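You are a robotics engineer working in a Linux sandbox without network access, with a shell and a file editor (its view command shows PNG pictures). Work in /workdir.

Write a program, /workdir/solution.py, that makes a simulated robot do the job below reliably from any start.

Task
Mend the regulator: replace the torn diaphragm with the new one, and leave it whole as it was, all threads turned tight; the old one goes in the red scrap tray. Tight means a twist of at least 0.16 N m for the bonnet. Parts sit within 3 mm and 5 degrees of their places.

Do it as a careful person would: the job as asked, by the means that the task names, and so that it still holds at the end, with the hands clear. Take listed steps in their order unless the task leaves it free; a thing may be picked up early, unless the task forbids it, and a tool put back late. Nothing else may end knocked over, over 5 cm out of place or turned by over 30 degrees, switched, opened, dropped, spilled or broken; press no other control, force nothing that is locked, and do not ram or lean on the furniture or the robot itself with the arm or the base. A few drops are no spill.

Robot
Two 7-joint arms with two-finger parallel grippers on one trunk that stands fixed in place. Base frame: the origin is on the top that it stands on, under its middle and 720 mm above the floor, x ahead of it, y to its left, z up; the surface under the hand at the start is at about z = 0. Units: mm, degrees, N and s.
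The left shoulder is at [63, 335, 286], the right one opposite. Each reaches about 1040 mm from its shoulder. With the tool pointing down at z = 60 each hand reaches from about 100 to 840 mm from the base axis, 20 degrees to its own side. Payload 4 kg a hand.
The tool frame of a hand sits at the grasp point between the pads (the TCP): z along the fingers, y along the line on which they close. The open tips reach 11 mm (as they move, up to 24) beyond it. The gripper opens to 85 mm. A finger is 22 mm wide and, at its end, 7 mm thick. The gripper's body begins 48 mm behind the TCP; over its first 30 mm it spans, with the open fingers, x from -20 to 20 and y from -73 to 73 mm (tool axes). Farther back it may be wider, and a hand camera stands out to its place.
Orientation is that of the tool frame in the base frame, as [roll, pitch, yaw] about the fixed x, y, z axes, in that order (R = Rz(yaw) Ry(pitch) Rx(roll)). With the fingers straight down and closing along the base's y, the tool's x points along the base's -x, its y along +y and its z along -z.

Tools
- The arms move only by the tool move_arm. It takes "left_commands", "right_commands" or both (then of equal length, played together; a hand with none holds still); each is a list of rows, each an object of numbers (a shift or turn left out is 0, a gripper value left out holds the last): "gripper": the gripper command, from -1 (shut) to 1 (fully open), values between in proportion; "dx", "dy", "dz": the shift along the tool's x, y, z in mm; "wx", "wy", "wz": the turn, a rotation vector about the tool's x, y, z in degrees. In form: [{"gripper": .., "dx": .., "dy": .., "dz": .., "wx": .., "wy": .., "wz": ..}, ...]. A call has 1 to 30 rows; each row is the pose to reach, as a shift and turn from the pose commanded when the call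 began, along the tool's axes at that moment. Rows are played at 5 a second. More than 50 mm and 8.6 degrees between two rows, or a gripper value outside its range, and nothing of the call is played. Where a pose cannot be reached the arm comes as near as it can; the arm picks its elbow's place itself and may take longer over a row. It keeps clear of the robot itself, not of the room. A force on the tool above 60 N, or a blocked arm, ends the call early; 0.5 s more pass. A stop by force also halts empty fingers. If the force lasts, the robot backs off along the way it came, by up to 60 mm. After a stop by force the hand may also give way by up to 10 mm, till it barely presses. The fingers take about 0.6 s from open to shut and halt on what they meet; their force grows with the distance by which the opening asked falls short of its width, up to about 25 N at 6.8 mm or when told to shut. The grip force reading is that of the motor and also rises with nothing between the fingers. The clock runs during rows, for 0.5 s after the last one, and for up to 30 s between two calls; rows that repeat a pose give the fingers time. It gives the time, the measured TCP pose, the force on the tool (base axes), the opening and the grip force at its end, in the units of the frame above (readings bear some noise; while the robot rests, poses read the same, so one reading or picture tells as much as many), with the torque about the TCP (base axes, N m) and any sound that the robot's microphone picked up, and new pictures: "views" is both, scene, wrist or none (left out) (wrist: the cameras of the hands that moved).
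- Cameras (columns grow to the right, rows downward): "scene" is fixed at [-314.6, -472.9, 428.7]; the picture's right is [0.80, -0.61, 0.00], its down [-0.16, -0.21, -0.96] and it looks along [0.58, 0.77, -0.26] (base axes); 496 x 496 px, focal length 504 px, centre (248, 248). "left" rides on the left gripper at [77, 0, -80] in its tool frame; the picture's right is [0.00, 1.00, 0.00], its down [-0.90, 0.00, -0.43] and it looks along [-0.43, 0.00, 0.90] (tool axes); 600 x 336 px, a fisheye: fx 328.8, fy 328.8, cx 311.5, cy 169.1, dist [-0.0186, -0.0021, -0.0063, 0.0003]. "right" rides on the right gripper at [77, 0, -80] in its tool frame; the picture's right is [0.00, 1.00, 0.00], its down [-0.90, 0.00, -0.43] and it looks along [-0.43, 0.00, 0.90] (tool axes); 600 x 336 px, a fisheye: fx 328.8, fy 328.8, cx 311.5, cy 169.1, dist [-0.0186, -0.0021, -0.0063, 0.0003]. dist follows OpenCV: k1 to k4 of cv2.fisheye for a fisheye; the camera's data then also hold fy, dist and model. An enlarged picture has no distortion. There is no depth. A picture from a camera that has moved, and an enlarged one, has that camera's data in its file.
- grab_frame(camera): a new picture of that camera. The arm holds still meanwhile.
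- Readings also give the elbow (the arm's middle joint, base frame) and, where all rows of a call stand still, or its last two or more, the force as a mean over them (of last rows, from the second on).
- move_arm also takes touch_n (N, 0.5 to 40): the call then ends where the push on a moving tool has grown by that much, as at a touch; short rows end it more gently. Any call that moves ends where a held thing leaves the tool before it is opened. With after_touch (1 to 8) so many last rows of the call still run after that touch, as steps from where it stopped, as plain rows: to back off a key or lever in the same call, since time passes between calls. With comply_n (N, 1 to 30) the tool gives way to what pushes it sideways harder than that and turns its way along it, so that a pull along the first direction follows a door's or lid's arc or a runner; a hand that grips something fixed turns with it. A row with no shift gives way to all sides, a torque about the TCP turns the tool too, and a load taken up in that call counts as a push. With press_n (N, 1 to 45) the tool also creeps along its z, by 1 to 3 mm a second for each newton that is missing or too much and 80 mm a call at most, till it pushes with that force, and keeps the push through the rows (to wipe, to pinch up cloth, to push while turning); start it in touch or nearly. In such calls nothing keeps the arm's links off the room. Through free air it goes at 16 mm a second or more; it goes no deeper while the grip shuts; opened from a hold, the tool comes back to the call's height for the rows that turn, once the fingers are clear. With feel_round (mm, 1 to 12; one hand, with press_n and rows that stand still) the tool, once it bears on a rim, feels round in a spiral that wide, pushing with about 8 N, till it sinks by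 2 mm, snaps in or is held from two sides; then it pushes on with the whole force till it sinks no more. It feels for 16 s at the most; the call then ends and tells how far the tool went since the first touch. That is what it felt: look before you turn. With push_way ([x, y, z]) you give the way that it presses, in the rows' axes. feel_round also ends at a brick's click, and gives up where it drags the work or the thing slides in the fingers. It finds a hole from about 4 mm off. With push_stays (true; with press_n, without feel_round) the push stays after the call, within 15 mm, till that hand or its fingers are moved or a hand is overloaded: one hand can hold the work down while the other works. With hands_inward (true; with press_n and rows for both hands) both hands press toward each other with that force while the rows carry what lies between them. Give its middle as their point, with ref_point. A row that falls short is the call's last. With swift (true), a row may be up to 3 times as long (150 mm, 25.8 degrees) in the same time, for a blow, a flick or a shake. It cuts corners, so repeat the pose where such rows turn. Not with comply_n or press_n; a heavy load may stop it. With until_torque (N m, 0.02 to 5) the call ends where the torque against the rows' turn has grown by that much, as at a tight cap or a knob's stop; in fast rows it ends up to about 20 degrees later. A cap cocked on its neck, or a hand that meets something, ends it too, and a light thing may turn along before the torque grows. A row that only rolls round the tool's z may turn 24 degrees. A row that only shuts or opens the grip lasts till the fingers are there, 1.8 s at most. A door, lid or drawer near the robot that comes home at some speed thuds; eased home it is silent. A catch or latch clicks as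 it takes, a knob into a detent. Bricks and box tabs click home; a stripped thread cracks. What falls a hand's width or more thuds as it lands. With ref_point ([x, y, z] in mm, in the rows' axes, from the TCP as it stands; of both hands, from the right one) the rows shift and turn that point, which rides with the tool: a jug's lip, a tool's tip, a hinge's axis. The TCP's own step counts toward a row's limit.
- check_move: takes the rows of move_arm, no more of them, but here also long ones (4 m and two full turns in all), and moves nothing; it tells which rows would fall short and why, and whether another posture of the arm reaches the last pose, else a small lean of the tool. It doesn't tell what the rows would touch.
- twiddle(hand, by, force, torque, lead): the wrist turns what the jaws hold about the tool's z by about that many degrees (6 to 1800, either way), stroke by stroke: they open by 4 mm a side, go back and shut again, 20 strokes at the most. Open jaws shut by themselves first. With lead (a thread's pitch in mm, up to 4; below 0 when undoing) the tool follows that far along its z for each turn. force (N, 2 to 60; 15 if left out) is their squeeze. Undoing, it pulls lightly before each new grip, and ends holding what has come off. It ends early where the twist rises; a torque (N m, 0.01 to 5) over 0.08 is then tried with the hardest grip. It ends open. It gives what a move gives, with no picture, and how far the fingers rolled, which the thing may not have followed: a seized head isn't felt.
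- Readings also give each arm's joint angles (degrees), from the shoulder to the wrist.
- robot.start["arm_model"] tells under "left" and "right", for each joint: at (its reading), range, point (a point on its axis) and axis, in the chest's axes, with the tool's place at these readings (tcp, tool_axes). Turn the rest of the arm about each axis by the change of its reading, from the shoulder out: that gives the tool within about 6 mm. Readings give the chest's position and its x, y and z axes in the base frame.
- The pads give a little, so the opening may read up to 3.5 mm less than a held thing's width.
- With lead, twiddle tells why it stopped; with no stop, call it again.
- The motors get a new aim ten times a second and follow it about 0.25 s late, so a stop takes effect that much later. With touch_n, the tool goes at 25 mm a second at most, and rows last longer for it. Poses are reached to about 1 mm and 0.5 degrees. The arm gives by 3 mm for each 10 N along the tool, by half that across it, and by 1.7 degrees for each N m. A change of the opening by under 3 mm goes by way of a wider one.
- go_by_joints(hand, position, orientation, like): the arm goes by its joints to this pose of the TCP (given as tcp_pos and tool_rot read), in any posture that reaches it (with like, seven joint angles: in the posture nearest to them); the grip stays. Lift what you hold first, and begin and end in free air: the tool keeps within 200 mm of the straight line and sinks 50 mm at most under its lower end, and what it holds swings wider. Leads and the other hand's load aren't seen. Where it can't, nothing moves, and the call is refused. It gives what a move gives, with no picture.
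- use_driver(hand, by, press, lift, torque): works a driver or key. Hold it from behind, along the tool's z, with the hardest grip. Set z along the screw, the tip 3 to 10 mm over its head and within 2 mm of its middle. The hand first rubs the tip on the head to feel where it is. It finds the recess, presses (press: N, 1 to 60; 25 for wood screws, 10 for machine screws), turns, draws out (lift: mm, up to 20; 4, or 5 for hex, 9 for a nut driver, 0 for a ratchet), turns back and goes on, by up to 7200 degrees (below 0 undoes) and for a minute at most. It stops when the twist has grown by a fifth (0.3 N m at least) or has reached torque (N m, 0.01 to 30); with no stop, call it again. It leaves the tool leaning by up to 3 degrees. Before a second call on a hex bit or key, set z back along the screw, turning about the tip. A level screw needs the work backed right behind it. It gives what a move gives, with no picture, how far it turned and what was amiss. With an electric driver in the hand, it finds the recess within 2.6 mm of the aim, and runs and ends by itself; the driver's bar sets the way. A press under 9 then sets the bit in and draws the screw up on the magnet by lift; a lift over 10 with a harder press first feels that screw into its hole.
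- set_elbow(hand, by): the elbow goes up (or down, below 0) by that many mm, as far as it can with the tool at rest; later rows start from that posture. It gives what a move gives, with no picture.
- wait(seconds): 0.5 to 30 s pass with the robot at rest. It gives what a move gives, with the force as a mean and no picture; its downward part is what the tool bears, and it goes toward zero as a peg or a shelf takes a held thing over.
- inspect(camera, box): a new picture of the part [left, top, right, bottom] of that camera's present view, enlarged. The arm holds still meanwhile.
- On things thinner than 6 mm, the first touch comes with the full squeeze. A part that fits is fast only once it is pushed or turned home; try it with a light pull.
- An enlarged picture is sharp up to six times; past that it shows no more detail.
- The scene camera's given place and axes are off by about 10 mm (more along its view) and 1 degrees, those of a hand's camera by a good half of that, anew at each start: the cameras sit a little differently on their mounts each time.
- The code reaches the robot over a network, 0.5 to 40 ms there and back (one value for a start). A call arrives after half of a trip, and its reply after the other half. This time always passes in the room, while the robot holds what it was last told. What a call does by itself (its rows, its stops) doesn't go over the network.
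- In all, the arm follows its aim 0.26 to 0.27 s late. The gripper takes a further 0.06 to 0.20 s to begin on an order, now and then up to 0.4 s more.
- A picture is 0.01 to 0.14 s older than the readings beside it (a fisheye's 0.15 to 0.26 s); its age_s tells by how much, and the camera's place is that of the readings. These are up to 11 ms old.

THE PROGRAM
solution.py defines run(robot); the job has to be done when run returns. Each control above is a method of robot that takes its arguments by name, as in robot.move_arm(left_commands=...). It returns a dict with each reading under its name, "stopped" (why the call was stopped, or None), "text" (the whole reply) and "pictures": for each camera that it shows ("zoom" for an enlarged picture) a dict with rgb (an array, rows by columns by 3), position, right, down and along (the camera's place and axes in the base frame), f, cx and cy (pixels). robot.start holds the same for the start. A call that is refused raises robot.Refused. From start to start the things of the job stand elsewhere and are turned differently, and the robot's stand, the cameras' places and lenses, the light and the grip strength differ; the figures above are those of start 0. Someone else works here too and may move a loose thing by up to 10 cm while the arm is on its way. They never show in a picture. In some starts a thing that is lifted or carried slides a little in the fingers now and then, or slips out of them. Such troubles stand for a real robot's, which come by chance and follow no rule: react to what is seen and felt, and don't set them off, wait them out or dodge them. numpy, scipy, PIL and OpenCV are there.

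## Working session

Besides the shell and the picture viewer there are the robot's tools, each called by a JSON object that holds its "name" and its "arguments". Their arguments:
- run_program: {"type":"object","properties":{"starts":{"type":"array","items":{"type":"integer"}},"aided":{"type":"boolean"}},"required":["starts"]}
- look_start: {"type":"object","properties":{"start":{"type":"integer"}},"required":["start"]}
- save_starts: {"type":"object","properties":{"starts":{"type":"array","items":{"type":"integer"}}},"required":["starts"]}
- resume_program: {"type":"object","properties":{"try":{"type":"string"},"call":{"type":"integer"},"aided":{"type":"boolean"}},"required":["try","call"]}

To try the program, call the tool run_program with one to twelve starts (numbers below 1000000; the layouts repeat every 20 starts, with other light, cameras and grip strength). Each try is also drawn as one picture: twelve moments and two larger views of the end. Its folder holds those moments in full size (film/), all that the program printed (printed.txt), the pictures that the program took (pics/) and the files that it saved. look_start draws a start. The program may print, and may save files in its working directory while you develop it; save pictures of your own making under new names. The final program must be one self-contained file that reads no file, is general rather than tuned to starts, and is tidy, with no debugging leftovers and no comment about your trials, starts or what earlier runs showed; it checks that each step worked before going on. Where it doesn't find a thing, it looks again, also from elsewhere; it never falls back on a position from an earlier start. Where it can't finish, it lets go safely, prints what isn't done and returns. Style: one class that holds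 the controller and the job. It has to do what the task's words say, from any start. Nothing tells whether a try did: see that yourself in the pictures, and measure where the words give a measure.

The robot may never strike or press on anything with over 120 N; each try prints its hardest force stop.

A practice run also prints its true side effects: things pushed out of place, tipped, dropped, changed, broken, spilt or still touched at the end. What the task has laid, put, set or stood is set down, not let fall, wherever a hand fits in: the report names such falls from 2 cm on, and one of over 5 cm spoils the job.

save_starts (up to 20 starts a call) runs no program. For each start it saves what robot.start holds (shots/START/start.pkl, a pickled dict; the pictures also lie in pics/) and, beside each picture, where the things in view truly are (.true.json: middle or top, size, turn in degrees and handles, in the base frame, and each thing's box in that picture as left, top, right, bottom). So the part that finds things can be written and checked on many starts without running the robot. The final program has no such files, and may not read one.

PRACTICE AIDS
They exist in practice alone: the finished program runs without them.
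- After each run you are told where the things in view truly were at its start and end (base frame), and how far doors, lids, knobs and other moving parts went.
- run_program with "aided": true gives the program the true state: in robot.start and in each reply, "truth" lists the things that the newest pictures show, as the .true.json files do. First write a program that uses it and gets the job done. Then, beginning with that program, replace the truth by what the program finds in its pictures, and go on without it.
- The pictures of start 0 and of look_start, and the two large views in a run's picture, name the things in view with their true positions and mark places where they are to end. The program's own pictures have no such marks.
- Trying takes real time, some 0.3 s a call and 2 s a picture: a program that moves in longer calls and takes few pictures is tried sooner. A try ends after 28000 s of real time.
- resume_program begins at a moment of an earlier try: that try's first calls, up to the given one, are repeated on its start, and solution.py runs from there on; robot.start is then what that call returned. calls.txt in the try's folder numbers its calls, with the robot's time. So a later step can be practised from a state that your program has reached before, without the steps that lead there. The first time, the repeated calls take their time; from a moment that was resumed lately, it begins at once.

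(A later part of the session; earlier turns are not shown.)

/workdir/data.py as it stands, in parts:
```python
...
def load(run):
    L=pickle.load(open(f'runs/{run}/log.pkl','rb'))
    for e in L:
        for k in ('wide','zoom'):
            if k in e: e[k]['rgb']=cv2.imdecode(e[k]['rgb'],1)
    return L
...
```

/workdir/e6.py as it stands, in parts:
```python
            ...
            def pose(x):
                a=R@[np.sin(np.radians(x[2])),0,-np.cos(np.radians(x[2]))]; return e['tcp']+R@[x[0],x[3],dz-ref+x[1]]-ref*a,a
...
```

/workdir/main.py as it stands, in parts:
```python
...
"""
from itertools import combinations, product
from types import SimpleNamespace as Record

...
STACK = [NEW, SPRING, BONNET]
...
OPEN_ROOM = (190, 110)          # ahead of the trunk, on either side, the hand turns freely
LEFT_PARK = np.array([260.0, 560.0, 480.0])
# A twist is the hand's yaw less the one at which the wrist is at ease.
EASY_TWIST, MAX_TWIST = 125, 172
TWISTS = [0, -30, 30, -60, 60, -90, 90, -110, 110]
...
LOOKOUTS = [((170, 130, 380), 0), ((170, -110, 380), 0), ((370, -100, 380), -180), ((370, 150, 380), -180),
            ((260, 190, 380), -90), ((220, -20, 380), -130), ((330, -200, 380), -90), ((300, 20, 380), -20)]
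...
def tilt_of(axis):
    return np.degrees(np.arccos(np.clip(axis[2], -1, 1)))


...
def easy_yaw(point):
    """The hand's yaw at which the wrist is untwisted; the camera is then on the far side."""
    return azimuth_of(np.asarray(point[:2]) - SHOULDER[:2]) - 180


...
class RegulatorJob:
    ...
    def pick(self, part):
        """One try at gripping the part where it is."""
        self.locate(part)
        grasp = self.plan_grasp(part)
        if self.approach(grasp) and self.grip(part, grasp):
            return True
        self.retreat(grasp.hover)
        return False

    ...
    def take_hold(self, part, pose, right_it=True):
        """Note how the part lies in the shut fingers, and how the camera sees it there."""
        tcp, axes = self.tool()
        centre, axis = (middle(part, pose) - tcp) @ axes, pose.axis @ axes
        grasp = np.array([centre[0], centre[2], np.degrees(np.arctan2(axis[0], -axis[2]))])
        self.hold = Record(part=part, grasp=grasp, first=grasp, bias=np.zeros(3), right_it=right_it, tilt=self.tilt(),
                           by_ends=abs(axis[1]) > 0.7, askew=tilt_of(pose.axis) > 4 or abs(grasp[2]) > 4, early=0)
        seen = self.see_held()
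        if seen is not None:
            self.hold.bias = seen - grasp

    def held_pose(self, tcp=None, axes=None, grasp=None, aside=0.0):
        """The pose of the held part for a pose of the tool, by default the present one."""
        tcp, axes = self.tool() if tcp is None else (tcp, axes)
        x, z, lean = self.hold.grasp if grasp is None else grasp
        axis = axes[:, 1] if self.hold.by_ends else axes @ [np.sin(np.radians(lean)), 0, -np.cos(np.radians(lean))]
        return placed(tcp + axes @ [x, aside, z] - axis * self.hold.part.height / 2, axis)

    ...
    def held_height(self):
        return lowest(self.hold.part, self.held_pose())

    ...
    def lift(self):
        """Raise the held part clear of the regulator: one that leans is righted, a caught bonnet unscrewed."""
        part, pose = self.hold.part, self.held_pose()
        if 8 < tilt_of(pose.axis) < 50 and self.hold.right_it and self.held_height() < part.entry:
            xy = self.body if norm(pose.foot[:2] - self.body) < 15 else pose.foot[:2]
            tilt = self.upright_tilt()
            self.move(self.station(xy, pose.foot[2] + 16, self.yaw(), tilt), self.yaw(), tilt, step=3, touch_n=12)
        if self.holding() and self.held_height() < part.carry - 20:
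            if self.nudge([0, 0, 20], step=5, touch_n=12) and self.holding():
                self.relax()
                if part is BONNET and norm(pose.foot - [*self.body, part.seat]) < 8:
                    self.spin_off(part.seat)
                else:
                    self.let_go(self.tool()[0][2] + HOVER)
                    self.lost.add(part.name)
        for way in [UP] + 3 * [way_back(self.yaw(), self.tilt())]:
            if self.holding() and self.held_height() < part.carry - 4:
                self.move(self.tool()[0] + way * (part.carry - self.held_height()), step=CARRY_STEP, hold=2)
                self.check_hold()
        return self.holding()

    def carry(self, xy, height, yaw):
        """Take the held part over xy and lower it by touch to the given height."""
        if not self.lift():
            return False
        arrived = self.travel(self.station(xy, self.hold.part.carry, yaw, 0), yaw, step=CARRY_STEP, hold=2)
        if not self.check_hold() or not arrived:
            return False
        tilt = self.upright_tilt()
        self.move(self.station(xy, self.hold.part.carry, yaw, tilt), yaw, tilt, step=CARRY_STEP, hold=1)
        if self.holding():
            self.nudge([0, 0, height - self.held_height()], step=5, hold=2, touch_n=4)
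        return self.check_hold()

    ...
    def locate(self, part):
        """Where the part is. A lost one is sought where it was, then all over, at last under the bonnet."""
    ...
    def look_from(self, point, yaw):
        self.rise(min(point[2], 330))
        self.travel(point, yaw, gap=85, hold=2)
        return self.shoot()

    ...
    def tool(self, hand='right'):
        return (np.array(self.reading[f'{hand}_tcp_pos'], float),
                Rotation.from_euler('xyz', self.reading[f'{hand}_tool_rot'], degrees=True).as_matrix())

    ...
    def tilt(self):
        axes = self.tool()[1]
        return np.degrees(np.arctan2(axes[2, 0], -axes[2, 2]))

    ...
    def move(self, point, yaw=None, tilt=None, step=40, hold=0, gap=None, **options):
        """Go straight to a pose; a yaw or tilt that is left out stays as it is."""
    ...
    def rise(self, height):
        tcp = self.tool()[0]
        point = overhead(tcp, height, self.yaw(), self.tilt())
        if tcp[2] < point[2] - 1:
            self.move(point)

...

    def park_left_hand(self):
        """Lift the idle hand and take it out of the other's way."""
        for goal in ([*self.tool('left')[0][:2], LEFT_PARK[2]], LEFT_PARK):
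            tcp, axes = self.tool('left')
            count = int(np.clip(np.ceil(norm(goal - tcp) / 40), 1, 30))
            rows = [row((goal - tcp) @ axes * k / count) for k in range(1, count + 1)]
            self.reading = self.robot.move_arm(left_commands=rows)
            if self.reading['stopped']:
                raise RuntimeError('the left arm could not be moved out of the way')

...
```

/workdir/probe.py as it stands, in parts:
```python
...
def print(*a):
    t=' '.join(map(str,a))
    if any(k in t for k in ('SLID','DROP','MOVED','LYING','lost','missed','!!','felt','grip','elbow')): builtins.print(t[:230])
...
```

```bash
cd /workdir; sed -n '/^> review/,$p' runs/042_start225/dbg.txt | grep -v "> measure\|> see_held\|> check_hold\|travel True\|> locate\|> plan_grasp\|inspect pic" | cut -c1-330 | head -75
```

```text
> review 
  > look_into_tray 
    #431 move n1  t549.2 [294.7, 64.3, 189.6] [-179.9, 0.0, 9.8] F[0.2, 0.5, -0.6] T0.02 op52.1 
    > travel [319.3 230.4 190. ] -114.54
      #433 move n10  t551.8 [319.2, 231.2, 189.6] [179.9, -0.1, 65.2] F[-0.2, 0.9, 0.5] T-0.03 op85.3 
    #434 grab_frame pic62
foreign area 1083
  < look_into_tray True LK scrap 0.86 cpu 0.2
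  #435 move n4  t553.3 [319.5, 230.9, 331.2] [-179.9, -0.2, 65.2] F[0.5, 0.2, 0.5] T0.0 op85.3 
  > travel [260 190 380] -90
    #437 move n6  t555.1 [260.8, 190.1, 380.2] [180.0, 0.2, 90.3] F[-0.5, 1.2, -0.3] T0.0 op85.3 
  #438 grab_frame pic63
  > travel [170 130 380] 0
    #439 chk 'row 2, 3 (row 2: joint 6, 7 at its end (1 is at the shoulder); short by 51.0 mm and 43.0 degrees; another posture of the '
    #440 chk 'row 4, 5, 6, 7 (row 4: joint 6, 7 at its end (1 is at the shoulder); short by 1.0 mm and 20.0 degrees; another posture of'
    #441 move n14  t555.9 [258.5, 187.9, 379.1] [180.0, 0.2, 91.8] F[-0.6, -0.1, -0.4] T0.06 op85.3 ['right hand out of reach, approached as far as the arm can: row 1 (row 1: joint 6, 7 at its end (1 is at the shoulder); short by 6.0 mm and 6.0 degrees)']
  < travel False cpu 0.0
  #442 grab_frame pic64
  > travel [370 150 380] -180
    #444 move n15  t559.5 [370.0, 149.4, 379.4] [-179.8, 0.2, 0.2] F[0.0, -0.8, -0.3] T0.0 op85.3 
  #445 grab_frame pic65
  > travel [300 20 380] -20
    #446 chk 'row 3 (row 3: joint 6, 7 at its end (1 is at the shoulder); short by 59.0 mm and 65.0 degrees; another posture of the arm'
    #447 chk 'row 5, 6, 7 (row 5: joint 6, 7 at its end (1 is at the shoulder); short by 2.0 mm and 62.0 degrees; another posture of th'
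    #448 move n22  t562.9 [326.8, 72.7, 379.0] [179.6, -0.2, 94.3] F[0.4, 0.5, 0.7] T-0.03 op85.3 ['right hand out of reach, approached as far as the arm can: row 14 (row 14: joint 6, 7 at its end (1 is at the shoulder); short by 6.0 mm and 8.0 degrees)']
    #449 move n11  t563.7 [325.4, 72.0, 378.2] [179.6, -0.2, 94.7] F[-0.3, -0.1, 0.5] T0.0 op85.3 ['right hand out of reach, approached as far as the arm can: row 1 (row 1: joint 6, 7 at its end (1 is at the shoulder); short by 5.0 mm and 7.0 degrees)']
  < travel False cpu 0.0
  #450 grab_frame pic66
  > recognise new diaphragm [<rec> <rec> <rec> <rec>] [[ 237.5 -464.3] [ 301.2 -342.7] [136.1  36.3] [291.3 457.2] [ 276.9 -316.7] [248.7  85.1] [ 226.  -480.6] [ 588.  -136.2]]
    > candidates new diaphragm [<rec> <rec> <rec> <rec>]
    < candidates [] cpu 0.0
  < recognise None cpu 0.0
  > recognise spring [<rec> <rec> <rec> <rec>] [[ 237.5 -464.3] [ 301.2 -342.7] [136.1  36.3] [291.3 457.2] [ 276.9 -316.7] [248.7  85.1] [ 226.  -480.6] [ 588.  -136.2]]
    > candidates spring [<rec> <rec> <rec> <rec>]
    < candidates [<[184.1  52.3  -6.5] tilt 0 az 0 s0.77>] cpu 0.5
    > examine spring [184.1  52.3  13.5]
      > travel [213.4  58.7 300. ] -167.59
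        #453 move n14  t567.6 [213.6, 58.2, 300.6] [180.0, 0.0, 12.7] F[0.6, 0.2, -0.1] T-0.01 op85.3 
      > travel [193.2  80.9 300. ] -107.59
        #457 move n10  t570.3 [192.3, 81.1, 299.7] [-179.8, -0.1, 72.3] F[0.7, 0.3, 0.3] T0.02 op85.3 
      > travel [163.9  74.4 300. ] -47.59
        #461 move n11  t573.1 [164.5, 74.7, 299.6] [179.8, 0.1, 132.4] F[0.2, 0.2, -0.8] T0.04 op85.3 
    < examine <[178.1  30.3  12.8] tilt 94 az 75> pose <[178.1  30.3  12.8] tilt 94 az 75> TRUE mid [183.0, 49.0, 10.0] tilt 90 err [0.2 0.6 1.4] age 0 RT 0.91 cpu 5.6
  < recognise <[178.1  30.3  12.8] tilt 94 az 75> cpu 6.0
  > unscrew 
    < plan_grasp <grasp [294.5  64.4 106. ] twist -15 w33 tilt 0 True> cpu 0.1
    > approach <grasp [294.5  64.4 106. ] twist -15 w33 tilt 0 True>
      > travel [294.5  64.4 299.6] -135.32
        #465 move n12  t581.6 [294.4, 63.9, 299.2] [-179.8, 0.2, 44.7] F[-0.3, -0.1, 0.0] T-0.01 op52.1 
      #466 move n5  t583.1 [294.0, 64.6, 190.0] [179.8, -0.2, 44.8] F[1.3, -0.8, 0.0] T-0.03 op52.1 
      #467 move n5 {'touch_n': 4} t585.0 [294.6, 64.1, 167.5] [-179.7, 0.1, 44.8] F[-0.3, 0.1, -0.6] T-0.01 op52.1 
    < approach True cpu 0.0
    > grip_bonnet 51 -90 55
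      #468 move n2  t586.0 [294.6, 64.2, 167.6] [-179.7, 0.1, 44.8] F[0.0, 0.1, -0.5] T-0.01 op52.1 
      #469 move n4  t587.5 [294.5, 65.3, 167.1] [180.0, 0.2, -30.7] F[0.4, 0.6, 0.1] T0.02 op52.1 
      #470 move n13 {'touch_n': 6} t590.6 [294.4, 64.5, 105.7] [179.9, 0.2, -30.5] F[-0.2, -0.2, -0.8] T-0.01 op52.1 
      #471 move n2  t591.6 [294.8, 64.6, 106.1] [-180.0, 0.2, -30.5] F[-0.5, 0.1, 0.1] T0.01 op52.1 
      #472 move n3  t593.1 [295.0, 64.9, 106.1] [-179.9, 0.2, -30.5] F[0.7, 0.9, 0.0] T0.02 op32.8 
    < grip_bonnet None cpu 0.0
    #473 move n10  t595.7 [295.0, 64.9, 106.3] [-179.9, 0.1, -0.2] F[0.0, 0.4, -0.1] T-0.03 op32.8 
    > twist 
      #474 wait n0 {'seconds': 0.5} t596.7 [295.0, 64.9, 106.3] [-179.9, 0.0, -0.2] F[-0.3, -0.2, 0.6] T-0.06 op32.8 
      #475 wait n0 {'seconds': 0.5} t597.7 [295.0, 64.9, 106.3] [-179.9, 0.0, -0.2] F[0.8, -0.2, -0.2] T-0.01 op32.8 
      #476 wait n0 {'seconds': 0.5} t598.7 [295.0, 64.9, 106.3] [180.0, 0.0, -0.2] F[0.4, 0.1, 0.4] T0.01 op32.8 
    < twist -0.02 cpu 0.0
    > spin_off 51
      > grip_bonnet 51 -90
        #477 move n2  t600.1 [295.0, 64.9, 106.2] [180.0, 0.0, -0.2] F[0.2, -0.2, 0.1] T0.01 op52.3 
        #478 move n2  t601.2 [295.4, 64.9, 106.6] [-179.9, 0.0, -30.4] F[0.1, -0.1, -0.1] T0.02 op52.3 
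        #479 move n2  t602.1 [294.2, 64.2, 106.3] [-179.9, 0.0, -30.5] F[-0.5, 0.0, -0.7] T0.0 op52.3 
        #480 move n3  t603.7 [294.7, 65.1, 105.7] [-179.9, 0.0, -30.6] F[-0.4, 1.9, -1.5] T0.0 op32.8 
      < grip_bonnet None cpu 0.0
      #481 move n12  t607.1 [294.9, 64.6, 106.5] [179.8, 0.1, 118.9] F[4.6, 10.2, -3.2] T0.03 op32.8 ['right hand out of reach, approached as far as the arm can: row 11 (row 11: joint 6, 7 at its end (1 is at the shoulder); short by 2.0 mm and 16.0 degrees)']
      > grip_bonnet 51.77 -90
        #482 move n2  t608.9 [295.0, 64.6, 106.5] [179.8, 0.1, 118.9] F[-0.4, -0.4, 0.1] T0.0 op51.9 
```

```bash
cd /workdir; grep -c "joint 6" runs/0[234]*/dbg.txt | grep -v ":0"; python - <<'E'
import pickle
s=pickle.load(open('shots/0/start.pkl','rb'))
for j in s['arm_model']['right']['joints'] if isinstance(s['arm_model']['right'],dict) and 'joints' in s['arm_model']['right'] else [s['arm_model']['right']]: print(j)
E
```

```text
runs/020_start17/dbg.txt:1
runs/020_start20/dbg.txt:1
runs/020_start26/dbg.txt:1
runs/020_start29/dbg.txt:1
runs/020_start32/dbg.txt:1
runs/020_start34/dbg.txt:1
runs/023_start39/dbg.txt:1
runs/023_start47/dbg.txt:1
runs/023_start53/dbg.txt:2
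runs/023_start55/dbg.txt:1
runs/024_start47/dbg.txt:1
runs/024_start53/dbg.txt:1
runs/024_start55/dbg.txt:3
runs/024_start56/dbg.txt:1
runs/025_start65/dbg.txt:1
runs/025_start66/dbg.txt:1
runs/025_start67/dbg.txt:1
runs/025_start69/dbg.txt:1
runs/025_start70/dbg.txt:1
runs/025_start72/dbg.txt:1
runs/025_start73/dbg.txt:1
runs/027_start102/dbg.txt:1
runs/031_start104/dbg.txt:5
runs/032_start102/dbg.txt:2
runs/033_start11/dbg.txt:1
runs/033_start13/dbg.txt:2
runs/033_start17/dbg.txt:1
runs/033_start19/dbg.txt:1
runs/033_start2/dbg.txt:1
runs/033_start5/dbg.txt:1
runs/033_start9/dbg.txt:1
runs/034_start14/dbg.txt:1
runs/034_start16/dbg.txt:1
runs/034_start7/dbg.txt:1
runs/036_start212/dbg.txt:1
runs/036_start213/dbg.txt:1
runs/036_start214/dbg.txt:1
runs/036_start216/dbg.txt:1
runs/042_start220/dbg.txt:1
runs/042_start225/dbg.txt:108
runs/042_start233/dbg.txt:1
runs/042_start239/dbg.txt:1
{'at': [45.34, 18.78, 0.31, 74.82, -0.1, 86.4, 134.94], 'range': [[-175.0, 175.0], [-126.0, 126.0], [-175.0, 175.0], [2.0, 145.0], [-175.0, 175.0], [-117.0, 117.0], [-175.0, 175.0]], 'point': [[60.0, -330.0, -128.3], [63.8, -333.8, 0.0], [116.0, -290.1, 199.2], [159.0, -237.4, 398.4], [301.5, -85.7, 385.3], [376.1, -10.8, 378.7], [376.0, -10.6, 211.2]], 'axis': [[0.0, 0.0, 1.0], [-0.7113, 0.7029, 0.0], [-0.2262, -0.229, -0.9468], [-0.7077, 0.7065, -0.0018], [-0.7052, -0.7062, 0.0627], [-0.7076, 0.7066, 0.0], [-0.0001, -0.0001, 1.0]], 'slides': [False, False, False, False, False, False, False], 'tcp': [376.0, -10.6, 69.2], 'tool_axes': [[-1.0, 0.0003, -0.0001], [0.0003, 1.0, 0.0001], [0.0001, 0.0001, -1.0]]}
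```

```bash
cd /workdir; grep -n "joint" runs/042_start225/dbg.txt | head -5 | cut -c1-300; sed -n '/^> tighten/,/^> review/p' runs/042_start225/dbg.txt | grep "#" | cut -c1-250 | awk 'NR<14 || NR%8==0' ; for r in 036_start212 036_start213 036_start216 042_start220; do grep -B3 "joint 6" runs/$r/dbg.txt | cut -c1-250; done
```

```text
4:  #2 move n0  t3.3 [456.9, -50.8, 362.7] [179.9, 0.1, 180.0] F[0.9, 0.2, 0.3] T0.01 op85.2 ['left hand out of reach, approached as far as the arm can: row 7 (row 7: joint 6, 7 at its end (1 is at the shoulder); short by 7.0 mm and 0.0 degrees)']
609:    #302 move n2  t377.3 [172.1, 55.7, 52.9] [179.9, -32.9, 74.2] F[-0.8, -0.6, 0.0] T0.0 op42.3 ['right hand out of reach, approached as far as the arm can: row 1 (row 1: joint 4 at its end (1 is at the shoulder); short by 29.0 mm and 0.0 degrees)']
729:    #349 move n5  t431.9 [293.5, 63.8, 171.6] [179.7, 0.0, 118.7] F[-0.1, -0.3, 0.0] T0.0 op52.1 ['right hand out of reach, approached as far as the arm can: row 4 (row 4: joint 6, 7 at its end (1 is at the shoulder); short by 1.0 mm and 10.0 degrees)']
731:    #351 move n6  t435.8 [293.4, 63.5, 111.3] [179.7, 0.0, 119.1] F[0.2, -0.6, 0.1] T0.01 op52.1 ['right hand out of reach, approached as far as the arm can: row 1 (row 1: joint 6, 7 at its end (1 is at the shoulder); short by 0.0 mm and 6.0 degrees)']
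740:    #358 move n10  t448.8 [294.3, 64.5, 108.6] [179.6, -0.1, 119.1] F[0.2, -0.1, -0.2] T-0.02 op52.3 ['right hand out of reach, approached as far as the arm can: row 9 (row 9: joint 6, 7 at its end (1 is at the shoulder); short by 0.0 mm and 10.0 degrees)']
    #343 move n1  t425.0 [294.8, 64.7, 190.0] [-179.8, -0.1, 60.0] F[0.6, 0.8, -0.8] T-0.03 op52.1 
      #345 move n3  t426.2 [294.3, 63.5, 189.4] [179.5, 0.1, 44.7] F[0.7, -0.5, 0.0] T0.02 op52.1 
    #346 move n3  t427.3 [295.0, 64.9, 189.3] [-179.8, 0.0, 44.7] F[0.1, -0.3, -0.1] T-0.02 op52.1 
    #347 move n4 {'touch_n': 4} t429.0 [295.0, 63.7, 171.8] [-179.8, 0.0, 44.7] F[0.0, 0.0, -0.3] T-0.01 op52.1 
    #348 move n2  t429.9 [295.0, 63.7, 171.9] [-179.8, 0.0, 44.7] F[-0.8, -0.6, 0.5] T0.02 op52.1 
    #349 move n5  t431.9 [293.5, 63.8, 171.6] [179.7, 0.0, 118.7] F[-0.1, -0.3, 0.0] T0.0 op52.1 ['right hand out of reach, approached as far as the arm can: row 4 (row 4: joint 6, 7 at its end (1 is at the shoulder); short by 1.0 mm and 10.0 degrees
    #350 move n13 {'touch_n': 6} t435.1 [294.3, 63.3, 111.2] [179.7, 0.1, 118.6] F[0.5, -0.5, -0.6] T0.03 op52.1 
    #351 move n6  t435.8 [293.4, 63.5, 111.3] [179.7, 0.0, 119.1] F[0.2, -0.6, 0.1] T0.01 op52.1 ['right hand out of reach, approached as far as the arm can: row 1 (row 1: joint 6, 7 at its end (1 is at the shoulder); short by 0.0 mm and 6.0 degrees)
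    #352 move n2  t436.8 [294.4, 63.3, 110.7] [179.7, 0.1, 119.1] F[0.6, -0.6, -0.8] T0.0 op52.1 
    #353 move n2  t437.7 [294.3, 64.2, 110.9] [179.7, 0.1, 119.1] F[0.1, -0.8, -0.2] T0.02 op52.1 
    #354 move n3  t439.3 [295.2, 64.4, 111.2] [179.6, 0.0, 119.0] F[3.2, 1.2, 0.7] T-0.01 op33.0 
  #355 move n1  t440.0 [295.2, 64.4, 111.2] [179.6, 0.0, 119.0] F[1.2, 2.5, 1.4] T-0.02 op33.0 
  #356 move n12 {'until_torque': 0.15} t443.3 [294.9, 65.2, 110.5] [-179.9, 0.1, -60.8] F[-1.7, -1.3, 6.0] T0.02 op32.6 
    #359 move n6  t449.5 [294.4, 64.6, 108.8] [179.6, -0.1, 119.0] F[0.4, -0.9, 0.5] T-0.01 op52.3 ['right hand out of reach, approached as far as the arm can: row 1 (row 1: joint 6, 7 at its end (1 is at the shoulder); short by 0.0 mm and 6.0 degree
    #367 move n2  t463.1 [294.0, 63.9, 109.7] [179.7, 0.1, 119.2] F[-0.3, -0.7, -0.3] T0.01 op52.4 
    #375 move n10  t477.0 [295.0, 64.6, 108.3] [179.8, 0.1, 118.9] F[-0.5, -0.3, 0.0] T0.03 op52.4 ['right hand out of reach, approached as far as the arm can: row 9 (row 9: joint 6, 7 at its end (1 is at the shoulder); short by 0.0 mm and 10.0 degre
    #383 move n3  t485.0 [295.6, 64.1, 108.5] [179.7, 0.1, 118.8] F[3.3, 1.5, 0.4] T-0.06 op33.1 
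    #391 move n3  t498.4 [295.1, 64.8, 108.4] [179.9, -0.1, 118.8] F[0.9, 2.0, 0.3] T0.0 op32.8 
    #399 move n2  t511.6 [294.3, 64.7, 107.1] [179.9, 0.3, 118.9] F[-0.2, 0.0, -0.8] T-0.01 op52.3 
      #407 move n3  t524.6 [294.9, 64.6, 106.2] [179.8, 0.2, 79.7] F[0.2, 0.1, -0.4] T-0.03 op32.9 
      #415 wait n0 {'seconds': 0.5} t532.6 [294.9, 64.6, 106.2] [179.8, 0.2, 76.3] F[-0.6, -0.2, -0.2] T0.23 op32.9 
      #423 wait n0 {'seconds': 0.5} t540.6 [294.9, 64.6, 106.2] [179.8, 0.2, 72.1] F[0.0, 0.1, -0.2] T0.28 op32.9 
> survey 
  #1 move n0  t1.6 [375.8, -21.5, 393.4] [180.0, 0.0, 179.9] F[0.5, -0.5, -0.2] T0.04 op85.2 
  #2 move n0  t3.5 [375.7, -21.5, 393.5] [180.0, 0.0, 179.9] F[-0.1, -0.6, 0.0] T0.02 op85.2 ['left hand out of reach, approached as far as the arm can: row 7 (row 7: joint 6, 7 at its end (1 is at the shoulder); short by 41.0 mm and 0.0 degrees)']
> survey 
  #1 move n0  t1.2 [368.8, -74.1, 369.9] [180.0, 0.0, -180.0] F[-0.4, 0.9, 0.6] T0.01 op85.1 
  #2 move n0  t5.8 [368.7, -74.1, 370.0] [180.0, 0.0, -180.0] F[0.1, 0.1, 0.5] T0.0 op85.1 ['left hand out of reach, approached as far as the arm can: row 9 (row 9: joint 6, 7 at its end (1 is at the shoulder); short by 40.0 mm and 0.0 degrees)']
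> survey 
  #1 move n0  t1.4 [369.5, -71.1, 369.5] [-180.0, 0.0, 180.0] F[-0.1, 0.1, 0.5] T0.02 op85.1 
  #2 move n0  t3.9 [369.4, -71.0, 369.6] [-180.0, 0.0, 180.0] F[-0.3, -0.1, -0.2] T0.0 op85.1 ['left hand out of reach, approached as far as the arm can: row 9 (row 9: joint 6, 7 at its end (1 is at the shoulder); short by 41.0 mm and 0.0 degrees)']
MODE spring
> survey 
  #1 move n0  t1.0 [459.9, 5.8, 376.2] [180.0, 0.0, -180.0] F[0.3, -1.0, -0.1] T0.01 op85.2 
  #2 move n0  t2.8 [459.8, 5.9, 376.4] [180.0, 0.0, -180.0] F[0.1, 0.3, 0.0] T0.01 op85.2 ['left hand out of reach, approached as far as the arm can: row 6 (row 6: joint 6, 7 at its end (1 is at the shoulder); short by 42.0 mm and 0.0 degrees)']
```

View /workdir/runs/042_start225/film.png

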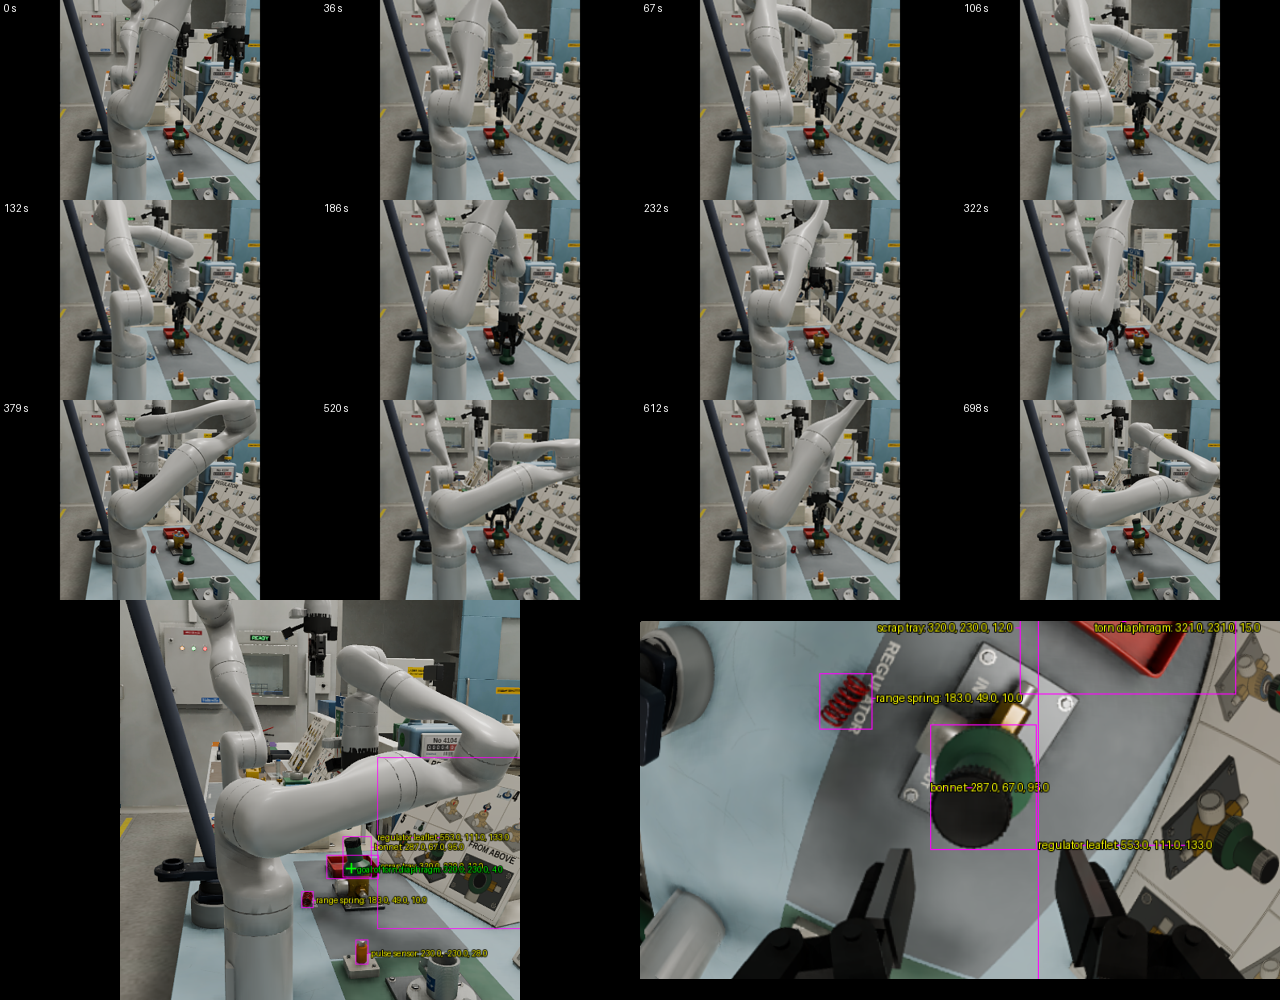

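```bash
cd /workdir; sed -n 600,612p runs/042_start225/dbg.txt | cut -c1-250; cat > rC.py <<'E'

def _SCRIPT(job, spy):
    def say(tag):
        r = job.reading; print(tag, r['clock'], r['right_tcp_pos'], 'twist %.0f' % (job.yaw() - easy_yaw(job.tool()[0])), r['right_joint angles'], r['right_elbow'])
    say('start')
    job.reading = spy.set_elbow(hand='right', by=300); say('elbow'); print(job.reading['text'][:300])
    p = job.tool()[0]
    for tw in (90, -90, 0):
        job.move(p, easy_yaw(p) + tw); say(tw)
    job.reading = spy.set_elbow(hand='right', by=300); say('elbow')
    for (pt, yaw) in LOOKOUTS:
        job.look_from(pt, yaw); say(pt)
E
cat main.py dbg.py rC.py > solution.py
```

```text
    < check_hold True pose <[295.2  64.9 105.1] tilt 0 az -120> TRUE mid [296.0, 65.0, 125.0] tilt 0 err [-0.9 -0.1  0.1] age 0 grasp [ 0.7 20.1 -0.2] askew False cpu 0.4
  < lift True cpu 0.4
  > travel [174.8  64.3 145.1] -105.85
    #298 move n8  t369.0 [174.7, 63.7, 144.1] [-179.8, -0.2, 74.3] F[-0.5, 0.0, 0.4] T0.03 op20.7 
  < travel True cpu 0.0
  #299 move n5  t370.7 [171.6, 54.0, 144.6] [179.7, -32.9, 74.4] F[0.0, -0.3, -0.4] T-0.01 op20.0 
  #300 move n12 {'touch_n': 4} t375.3 [171.9, 55.4, 52.4] [179.9, -32.9, 74.2] F[0.1, 0.7, -0.6] T0.0 op20.0 
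  #301 move n2  t376.6 [172.1, 55.7, 52.9] [179.9, -32.9, 74.2] F[0.3, -0.1, -0.5] T0.01 op42.3 
  > retreat 100
    #302 move n2  t377.3 [172.1, 55.7, 52.9] [179.9, -32.9, 74.2] F[-0.8, -0.6, 0.0] T0.0 op42.3 ['right hand out of reach, approached as far as the arm can: row 1 (row 1: joint 4 at its end (1 is at the shoulder); short by 29.0 mm and 0.0 degrees)']
    #303 move n5  t379.1 [148.3, -30.5, 190.7] [-180.0, -0.2, 73.8] F[1.1, 0.3, 0.8] T-0.02 op42.3 
  < retreat None cpu 0.0
  #304 grab_frame pic49
```

{"name": "resume_program", "arguments": {"try": "042_start225", "call": 346, "aided": true}}

```text
start 225: the program ran to its end; ended at 465 s after 35 calls; force stops 0; side effects: none; picture: runs/043_start225/film.png
truly, at the start (base frame, mm): diaphragm middle [160.0, -12.0, 11.0], turned -180.0 degrees; bonnet middle [295.0, 65.0, 88.0], turned -90.0 degrees; red scrap tray top [320.0, 230.0, 4.0], turned -90.0 degrees; regulator leaflet middle [553.0, 111.0, 133.0], turned -74.0 degrees; scrap tray middle [320.0, 230.0, 12.0], turned -90.0 degrees; dust cap middle [595.0, 600.0, 355.0], turned 0.0 degrees; pulse sensor middle [230.0, -230.0, 28.0], turned -90.0 degrees
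truly, at the end (base frame, mm): diaphragm middle [295.0, 65.0, 69.0], turned -163.0 degrees; range spring middle [175.0, 55.0, 10.0], turned -29.0 degrees; bonnet middle [295.0, 65.0, 93.0], turned 30.0 degrees; torn diaphragm middle [321.0, 232.0, 15.0], turned -100.0 degrees; red scrap tray top [320.0, 230.0, 4.0], turned -90.0 degrees; dust cap middle [595.0, 600.0, 355.0], turned 0.0 degrees; pulse sensor middle [230.0, -230.0, 28.0], turned -90.0 degrees
start 427.9 [295.1, 64.6, 189.3] twist -15 [17.8, 60.2, -90.2, 93.0, -119.7, -88.4, 113.9] [405.2, -227.9, 500.6]
elbow 430.8 [294.7, 65.0, 189.0] twist -15 [41.6, 29.6, -26.3, 93.6, -165.5, -60.1, 152.2] [217.3, -197.5, 652.1]
clock: 430.8
left_tcp_pos: [274.0, 520.7, 479.1]
left_tool_rot: [180.0, 0.0, 179.9]
left_contact_force: [0.4, 0.8, 0.0]
left_torque: [0.0, -0.01, 0.03]
left_opening: 85.3
left_finger_force: 0.0
left_joint angles: [72.2, -33.4, 56.7, 78.5, 31.3, 117.6, 175.4]
left_elbow: [-0.9, 548.4, 642.6]
right_tc
90 433.9 [295.0, 63.7, 188.1] twist 58 [24.8, 82.4, -118.2, 93.2, -100.3, -117.4, 175.5] [444.8, -168.0, 349.0]
-90 438.4 [293.5, 65.9, 189.0] twist -90 [18.4, 55.9, -84.4, 92.7, -124.0, -83.9, 42.0] [390.8, -230.8, 527.4]
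0 441.6 [295.2, 64.7, 189.5] twist 0 [18.9, 67.3, -98.9, 92.8, -113.3, -97.0, 124.9] [429.5, -217.6, 452.8]
elbow 445.0 [295.1, 64.2, 189.3] twist 0 [47.7, 28.0, -16.9, 93.9, -170.9, -59.2, 172.5] [197.8, -188.9, 656.8]
(170, 130, 380) 448.6 [239.1, 92.6, 351.5] twist 45 [32.1, 58.6, -112.0, 72.3, -116.8, -117.3, 175.0] [369.2, -153.0, 511.4]
(170, -110, 380) 449.4 [237.1, 88.4, 351.3] twist 46 [31.8, 58.5, -112.4, 73.1, -117.2, -117.3, 175.5] [372.1, -157.9, 511.8]
(370, -100, 380) 453.6 [368.6, -99.3, 380.7] twist -37 [-13.7, 35.2, -93.6, 80.7, -144.3, -99.7, 106.2] [289.8, -399.6, 633.4]
(370, 150, 380) 456.0 [371.5, 150.1, 378.7] twist -57 [40.6, 49.6, -70.3, 34.8, -129.0, -112.6, 103.8] [307.0, -129.3, 560.6]
(260, 190, 380) 459.4 [259.2, 190.1, 380.2] twist 21 [48.9, 52.2, -86.1, 40.5, -119.0, -115.6, 175.2] [285.4, -89.9, 549.3]
(220, -20, 380) 461.5 [219.4, -20.1, 379.9] twist -13 [4.5, 32.6, -99.4, 86.8, -147.4, -97.6, 129.3] [282.1, -324.6, 641.7]
(330, -200, 380) 463.7 [330.2, -199.8, 380.9] twist 63 [-22.9, 53.1, -128.2, 93.5, -135.4, -117.5, 174.4] [362.6, -474.2, 542.5]
(300, 20, 380) 464.5 [326.8, -187.7, 379.1] twist 65 [-20.8, 53.3, -128.2, 93.6, -135.0, -117.0, 175.9] [367.2, -464.4, 538.4]
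calls 33 pics 8 clock 464.5
```

```bash
cd /workdir; grep -n "\.carry\b" main.py; python - <<'E'
s=open('main.py').read()
def rep(old,new,n=1):
    global s
    assert s.count(old)==n,(old,s.count(old)); s=s.replace(old,new)
rep('''        """One try at gripping the part where it is."""
        self.locate(part)
''','''        """One try at gripping the part where it is."""
        self.unflip_wrist()
        self.locate(part)
''')
rep('''    def park_left_hand(self):
''','''    def unflip_wrist(self):
        """Tilting can leave the wrist bent the other way, where it has little play; bend it back in free air."""
        if self.reading['right_joint angles'][5] < 0:
            self.rise(FREE_AIR[2])
            self.move(FREE_AIR)
            with suppress(self.robot.Refused):
                self.reading = self.robot.go_by_joints(hand='right', position=FREE_AIR, like=EASY_POSTURE,
                                                       orientation=[180, 0, easy_yaw(FREE_AIR) + 180])

    def park_left_hand(self):
''')
rep('''from itertools import combinations, product
''','''from contextlib import suppress
from itertools import combinations, product
''')
rep('''LEFT_PARK = np.array([260.0, 560.0, 480.0])
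''','''LEFT_PARK = np.array([260.0, 560.0, 480.0])
FREE_AIR, EASY_POSTURE = [300, -30, 380], [50, 15, 0, 75, 0, 90, 0]
''')
rep('''        self.hold = Record(part=part, grasp=grasp, first=grasp, bias=np.zeros(3), right_it=right_it, tilt=self.tilt(),
                           by_ends=abs(axis[1]) > 0.7, askew=tilt_of(pose.axis) > 4 or abs(grasp[2]) > 4, early=0)
''','''        tops = [self.poses[other.name].foot[2] + other.height for other in STACK if other is not part]
        self.hold = Record(part=part, grasp=grasp, first=grasp, bias=np.zeros(3), right_it=right_it, tilt=self.tilt(),
                           by_ends=abs(axis[1]) > 0.7, askew=tilt_of(pose.axis) > 4 or abs(grasp[2]) > 4, early=0,
                           carry=max(part.carry, max(tops) + 15))
''')
rep("self.held_height() < part.carry - 20","self.held_height() < carry - 20")
rep("self.held_height() < part.carry - 4","self.held_height() < carry - 4")
rep("way * (part.carry - self.held_height())","way * (carry - self.held_height())")
rep('''        part, pose = self.hold.part, self.held_pose()
        if 8 <''','''        part, pose, carry = self.hold.part, self.held_pose(), self.hold.carry
        if 8 <''')
rep("self.hold.part.carry","self.hold.carry",2)
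open('main.py','w').write(s)
E
awk 'length>120' main.py; cat > rC.py <<'E'

def _SCRIPT(job, spy):
    def say(tag):
        r = job.reading; print(tag, r['clock'], r['right_tcp_pos'], 'twist %.0f' % (job.yaw() - easy_yaw(job.tool()[0])), r['right_joint angles'], r['right_elbow'], r['stopped'])
    say('start')
    job.unflip_wrist(); say('unflipped'); print(job.reading['text'][-300:])
    for (pt, yaw) in LOOKOUTS:
        job.look_from(pt, yaw); say(pt)
E
cat main.py dbg.py rC.py > solution.py
```

```text
813:        if self.holding() and self.held_height() < part.carry - 20:
822:            if self.holding() and self.held_height() < part.carry - 4:
823:                self.move(self.tool()[0] + way * (part.carry - self.held_height()), step=CARRY_STEP, hold=2)
831:        arrived = self.travel(self.station(xy, self.hold.part.carry, yaw, 0), yaw, step=CARRY_STEP, hold=2)
835:        self.move(self.station(xy, self.hold.part.carry, yaw, tilt), yaw, tilt, step=CARRY_STEP, hold=1)
848:        if not self.carry(xy, floor + 18, yaw):
877:        if not self.lift() or self.hold.askew or not self.carry(self.body, part.entry + 8, yaw) or self.hold.askew:
```

{"name": "resume_program", "arguments": {"try": "042_start225", "call": 346, "aided": true}}

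```text
start 225: the program ran to its end; ended at 472 s after 30 calls; force stops 0; side effects: none; picture: runs/044_start225/film.png
truly, at the start (base frame, mm): diaphragm middle [160.0, -12.0, 11.0], turned -180.0 degrees; bonnet middle [295.0, 65.0, 88.0], turned -90.0 degrees; red scrap tray top [320.0, 230.0, 4.0], turned -90.0 degrees; regulator leaflet middle [553.0, 111.0, 133.0], turned -74.0 degrees; scrap tray middle [320.0, 230.0, 12.0], turned -90.0 degrees; dust cap middle [595.0, 600.0, 355.0], turned 0.0 degrees; pulse sensor middle [230.0, -230.0, 28.0], turned -90.0 degrees
truly, at the end (base frame, mm): range spring middle [175.0, 55.0, 10.0], turned -29.0 degrees; bonnet middle [295.0, 65.0, 93.0], turned 30.0 degrees; torn diaphragm middle [321.0, 232.0, 15.0], turned -100.0 degrees; red scrap tray top [320.0, 230.0, 4.0], turned -90.0 degrees; dust cap middle [595.0, 600.0, 355.0], turned 0.0 degrees; regulator leaflet middle [553.0, 111.0, 133.0], turned -74.0 degrees; scrap tray middle [320.0, 230.0, 12.0], turned -90.0 degrees; pulse sensor middle [230.0, -230.0, 28.0], turned -90.0 degrees
start 427.9 [295.1, 64.6, 189.3] twist -15 [17.8, 60.2, -90.2, 93.0, -119.7, -88.4, 113.9] [405.2, -227.9, 500.6] None
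unflipped 445.5 [299.7, -29.8, 380.0] twist -0 [43.2, 9.8, -9.9, 82.4, 1.7, 87.6, -1.3] [114.9, -286.4, 698.3] None
tact_force: [0.2, -0.3, 0.4]
right_torque: [0.0, 0.02, -0.04]
right_opening: 52.3
right_finger_force: 0.0
right_joint angles: [43.2, 9.8, -9.9, 82.4, 1.7, 87.6, -1.3]
right_elbow: [114.9, -286.4, 698.3]
chest position: [0.1, 0.0, 285.8]
chest axes: [[1.0, 0.0, 0.0], [0.0, 1.0, 0.0], [0.0, 0.0, 1.0]]
(170, 130, 380) 450.0 [170.1, 129.4, 379.3] twist 103 [56.7, 26.0, -34.7, 64.1, 14.2, 94.2, 92.5] [164.7, -180.2, 666.1] None
(170, -110, 380) 452.2 [170.3, -110.7, 379.8] twist 116 [29.7, -10.0, -26.1, 100.8, -4.4, 88.2, 124.9] [-4.5, -373.5, 697.2] None
(370, -100, 380) 458.8 [370.7, -99.8, 380.2] twist -37 [21.8, 10.6, -18.3, 81.8, 3.5, 87.8, -39.9] [130.8, -307.9, 700.2] None
(370, 150, 380) 461.1 [369.0, 150.1, 380.5] twist -58 [51.3, 40.6, -18.6, 35.4, 12.2, 105.3, -62.3] [235.4, -121.2, 605.2] None
(260, 190, 380) 464.7 [260.0, 190.0, 379.6] twist 21 [57.3, 39.6, -33.8, 40.8, 21.6, 103.8, 10.6] [206.4, -112.3, 611.6] None
(220, -20, 380) 466.9 [221.2, -20.1, 380.0] twist -13 [36.5, 6.2, -29.2, 87.4, 3.0, 87.0, -15.5] [95.4, -310.8, 701.3] None
(330, -200, 380) 469.4 [329.0, -200.2, 379.7] twist 63 [14.7, -1.5, -10.5, 94.6, -0.2, 87.3, 64.5] [46.2, -337.7, 706.8] None
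(300, 20, 380) 472.4 [298.7, 18.9, 380.0] twist 104 [31.9, 17.9, -34.3, 74.8, 10.1, 90.1, 95.4] [168.9, -269.2, 685.3] None
calls 28 pics 8 clock 472.4
```

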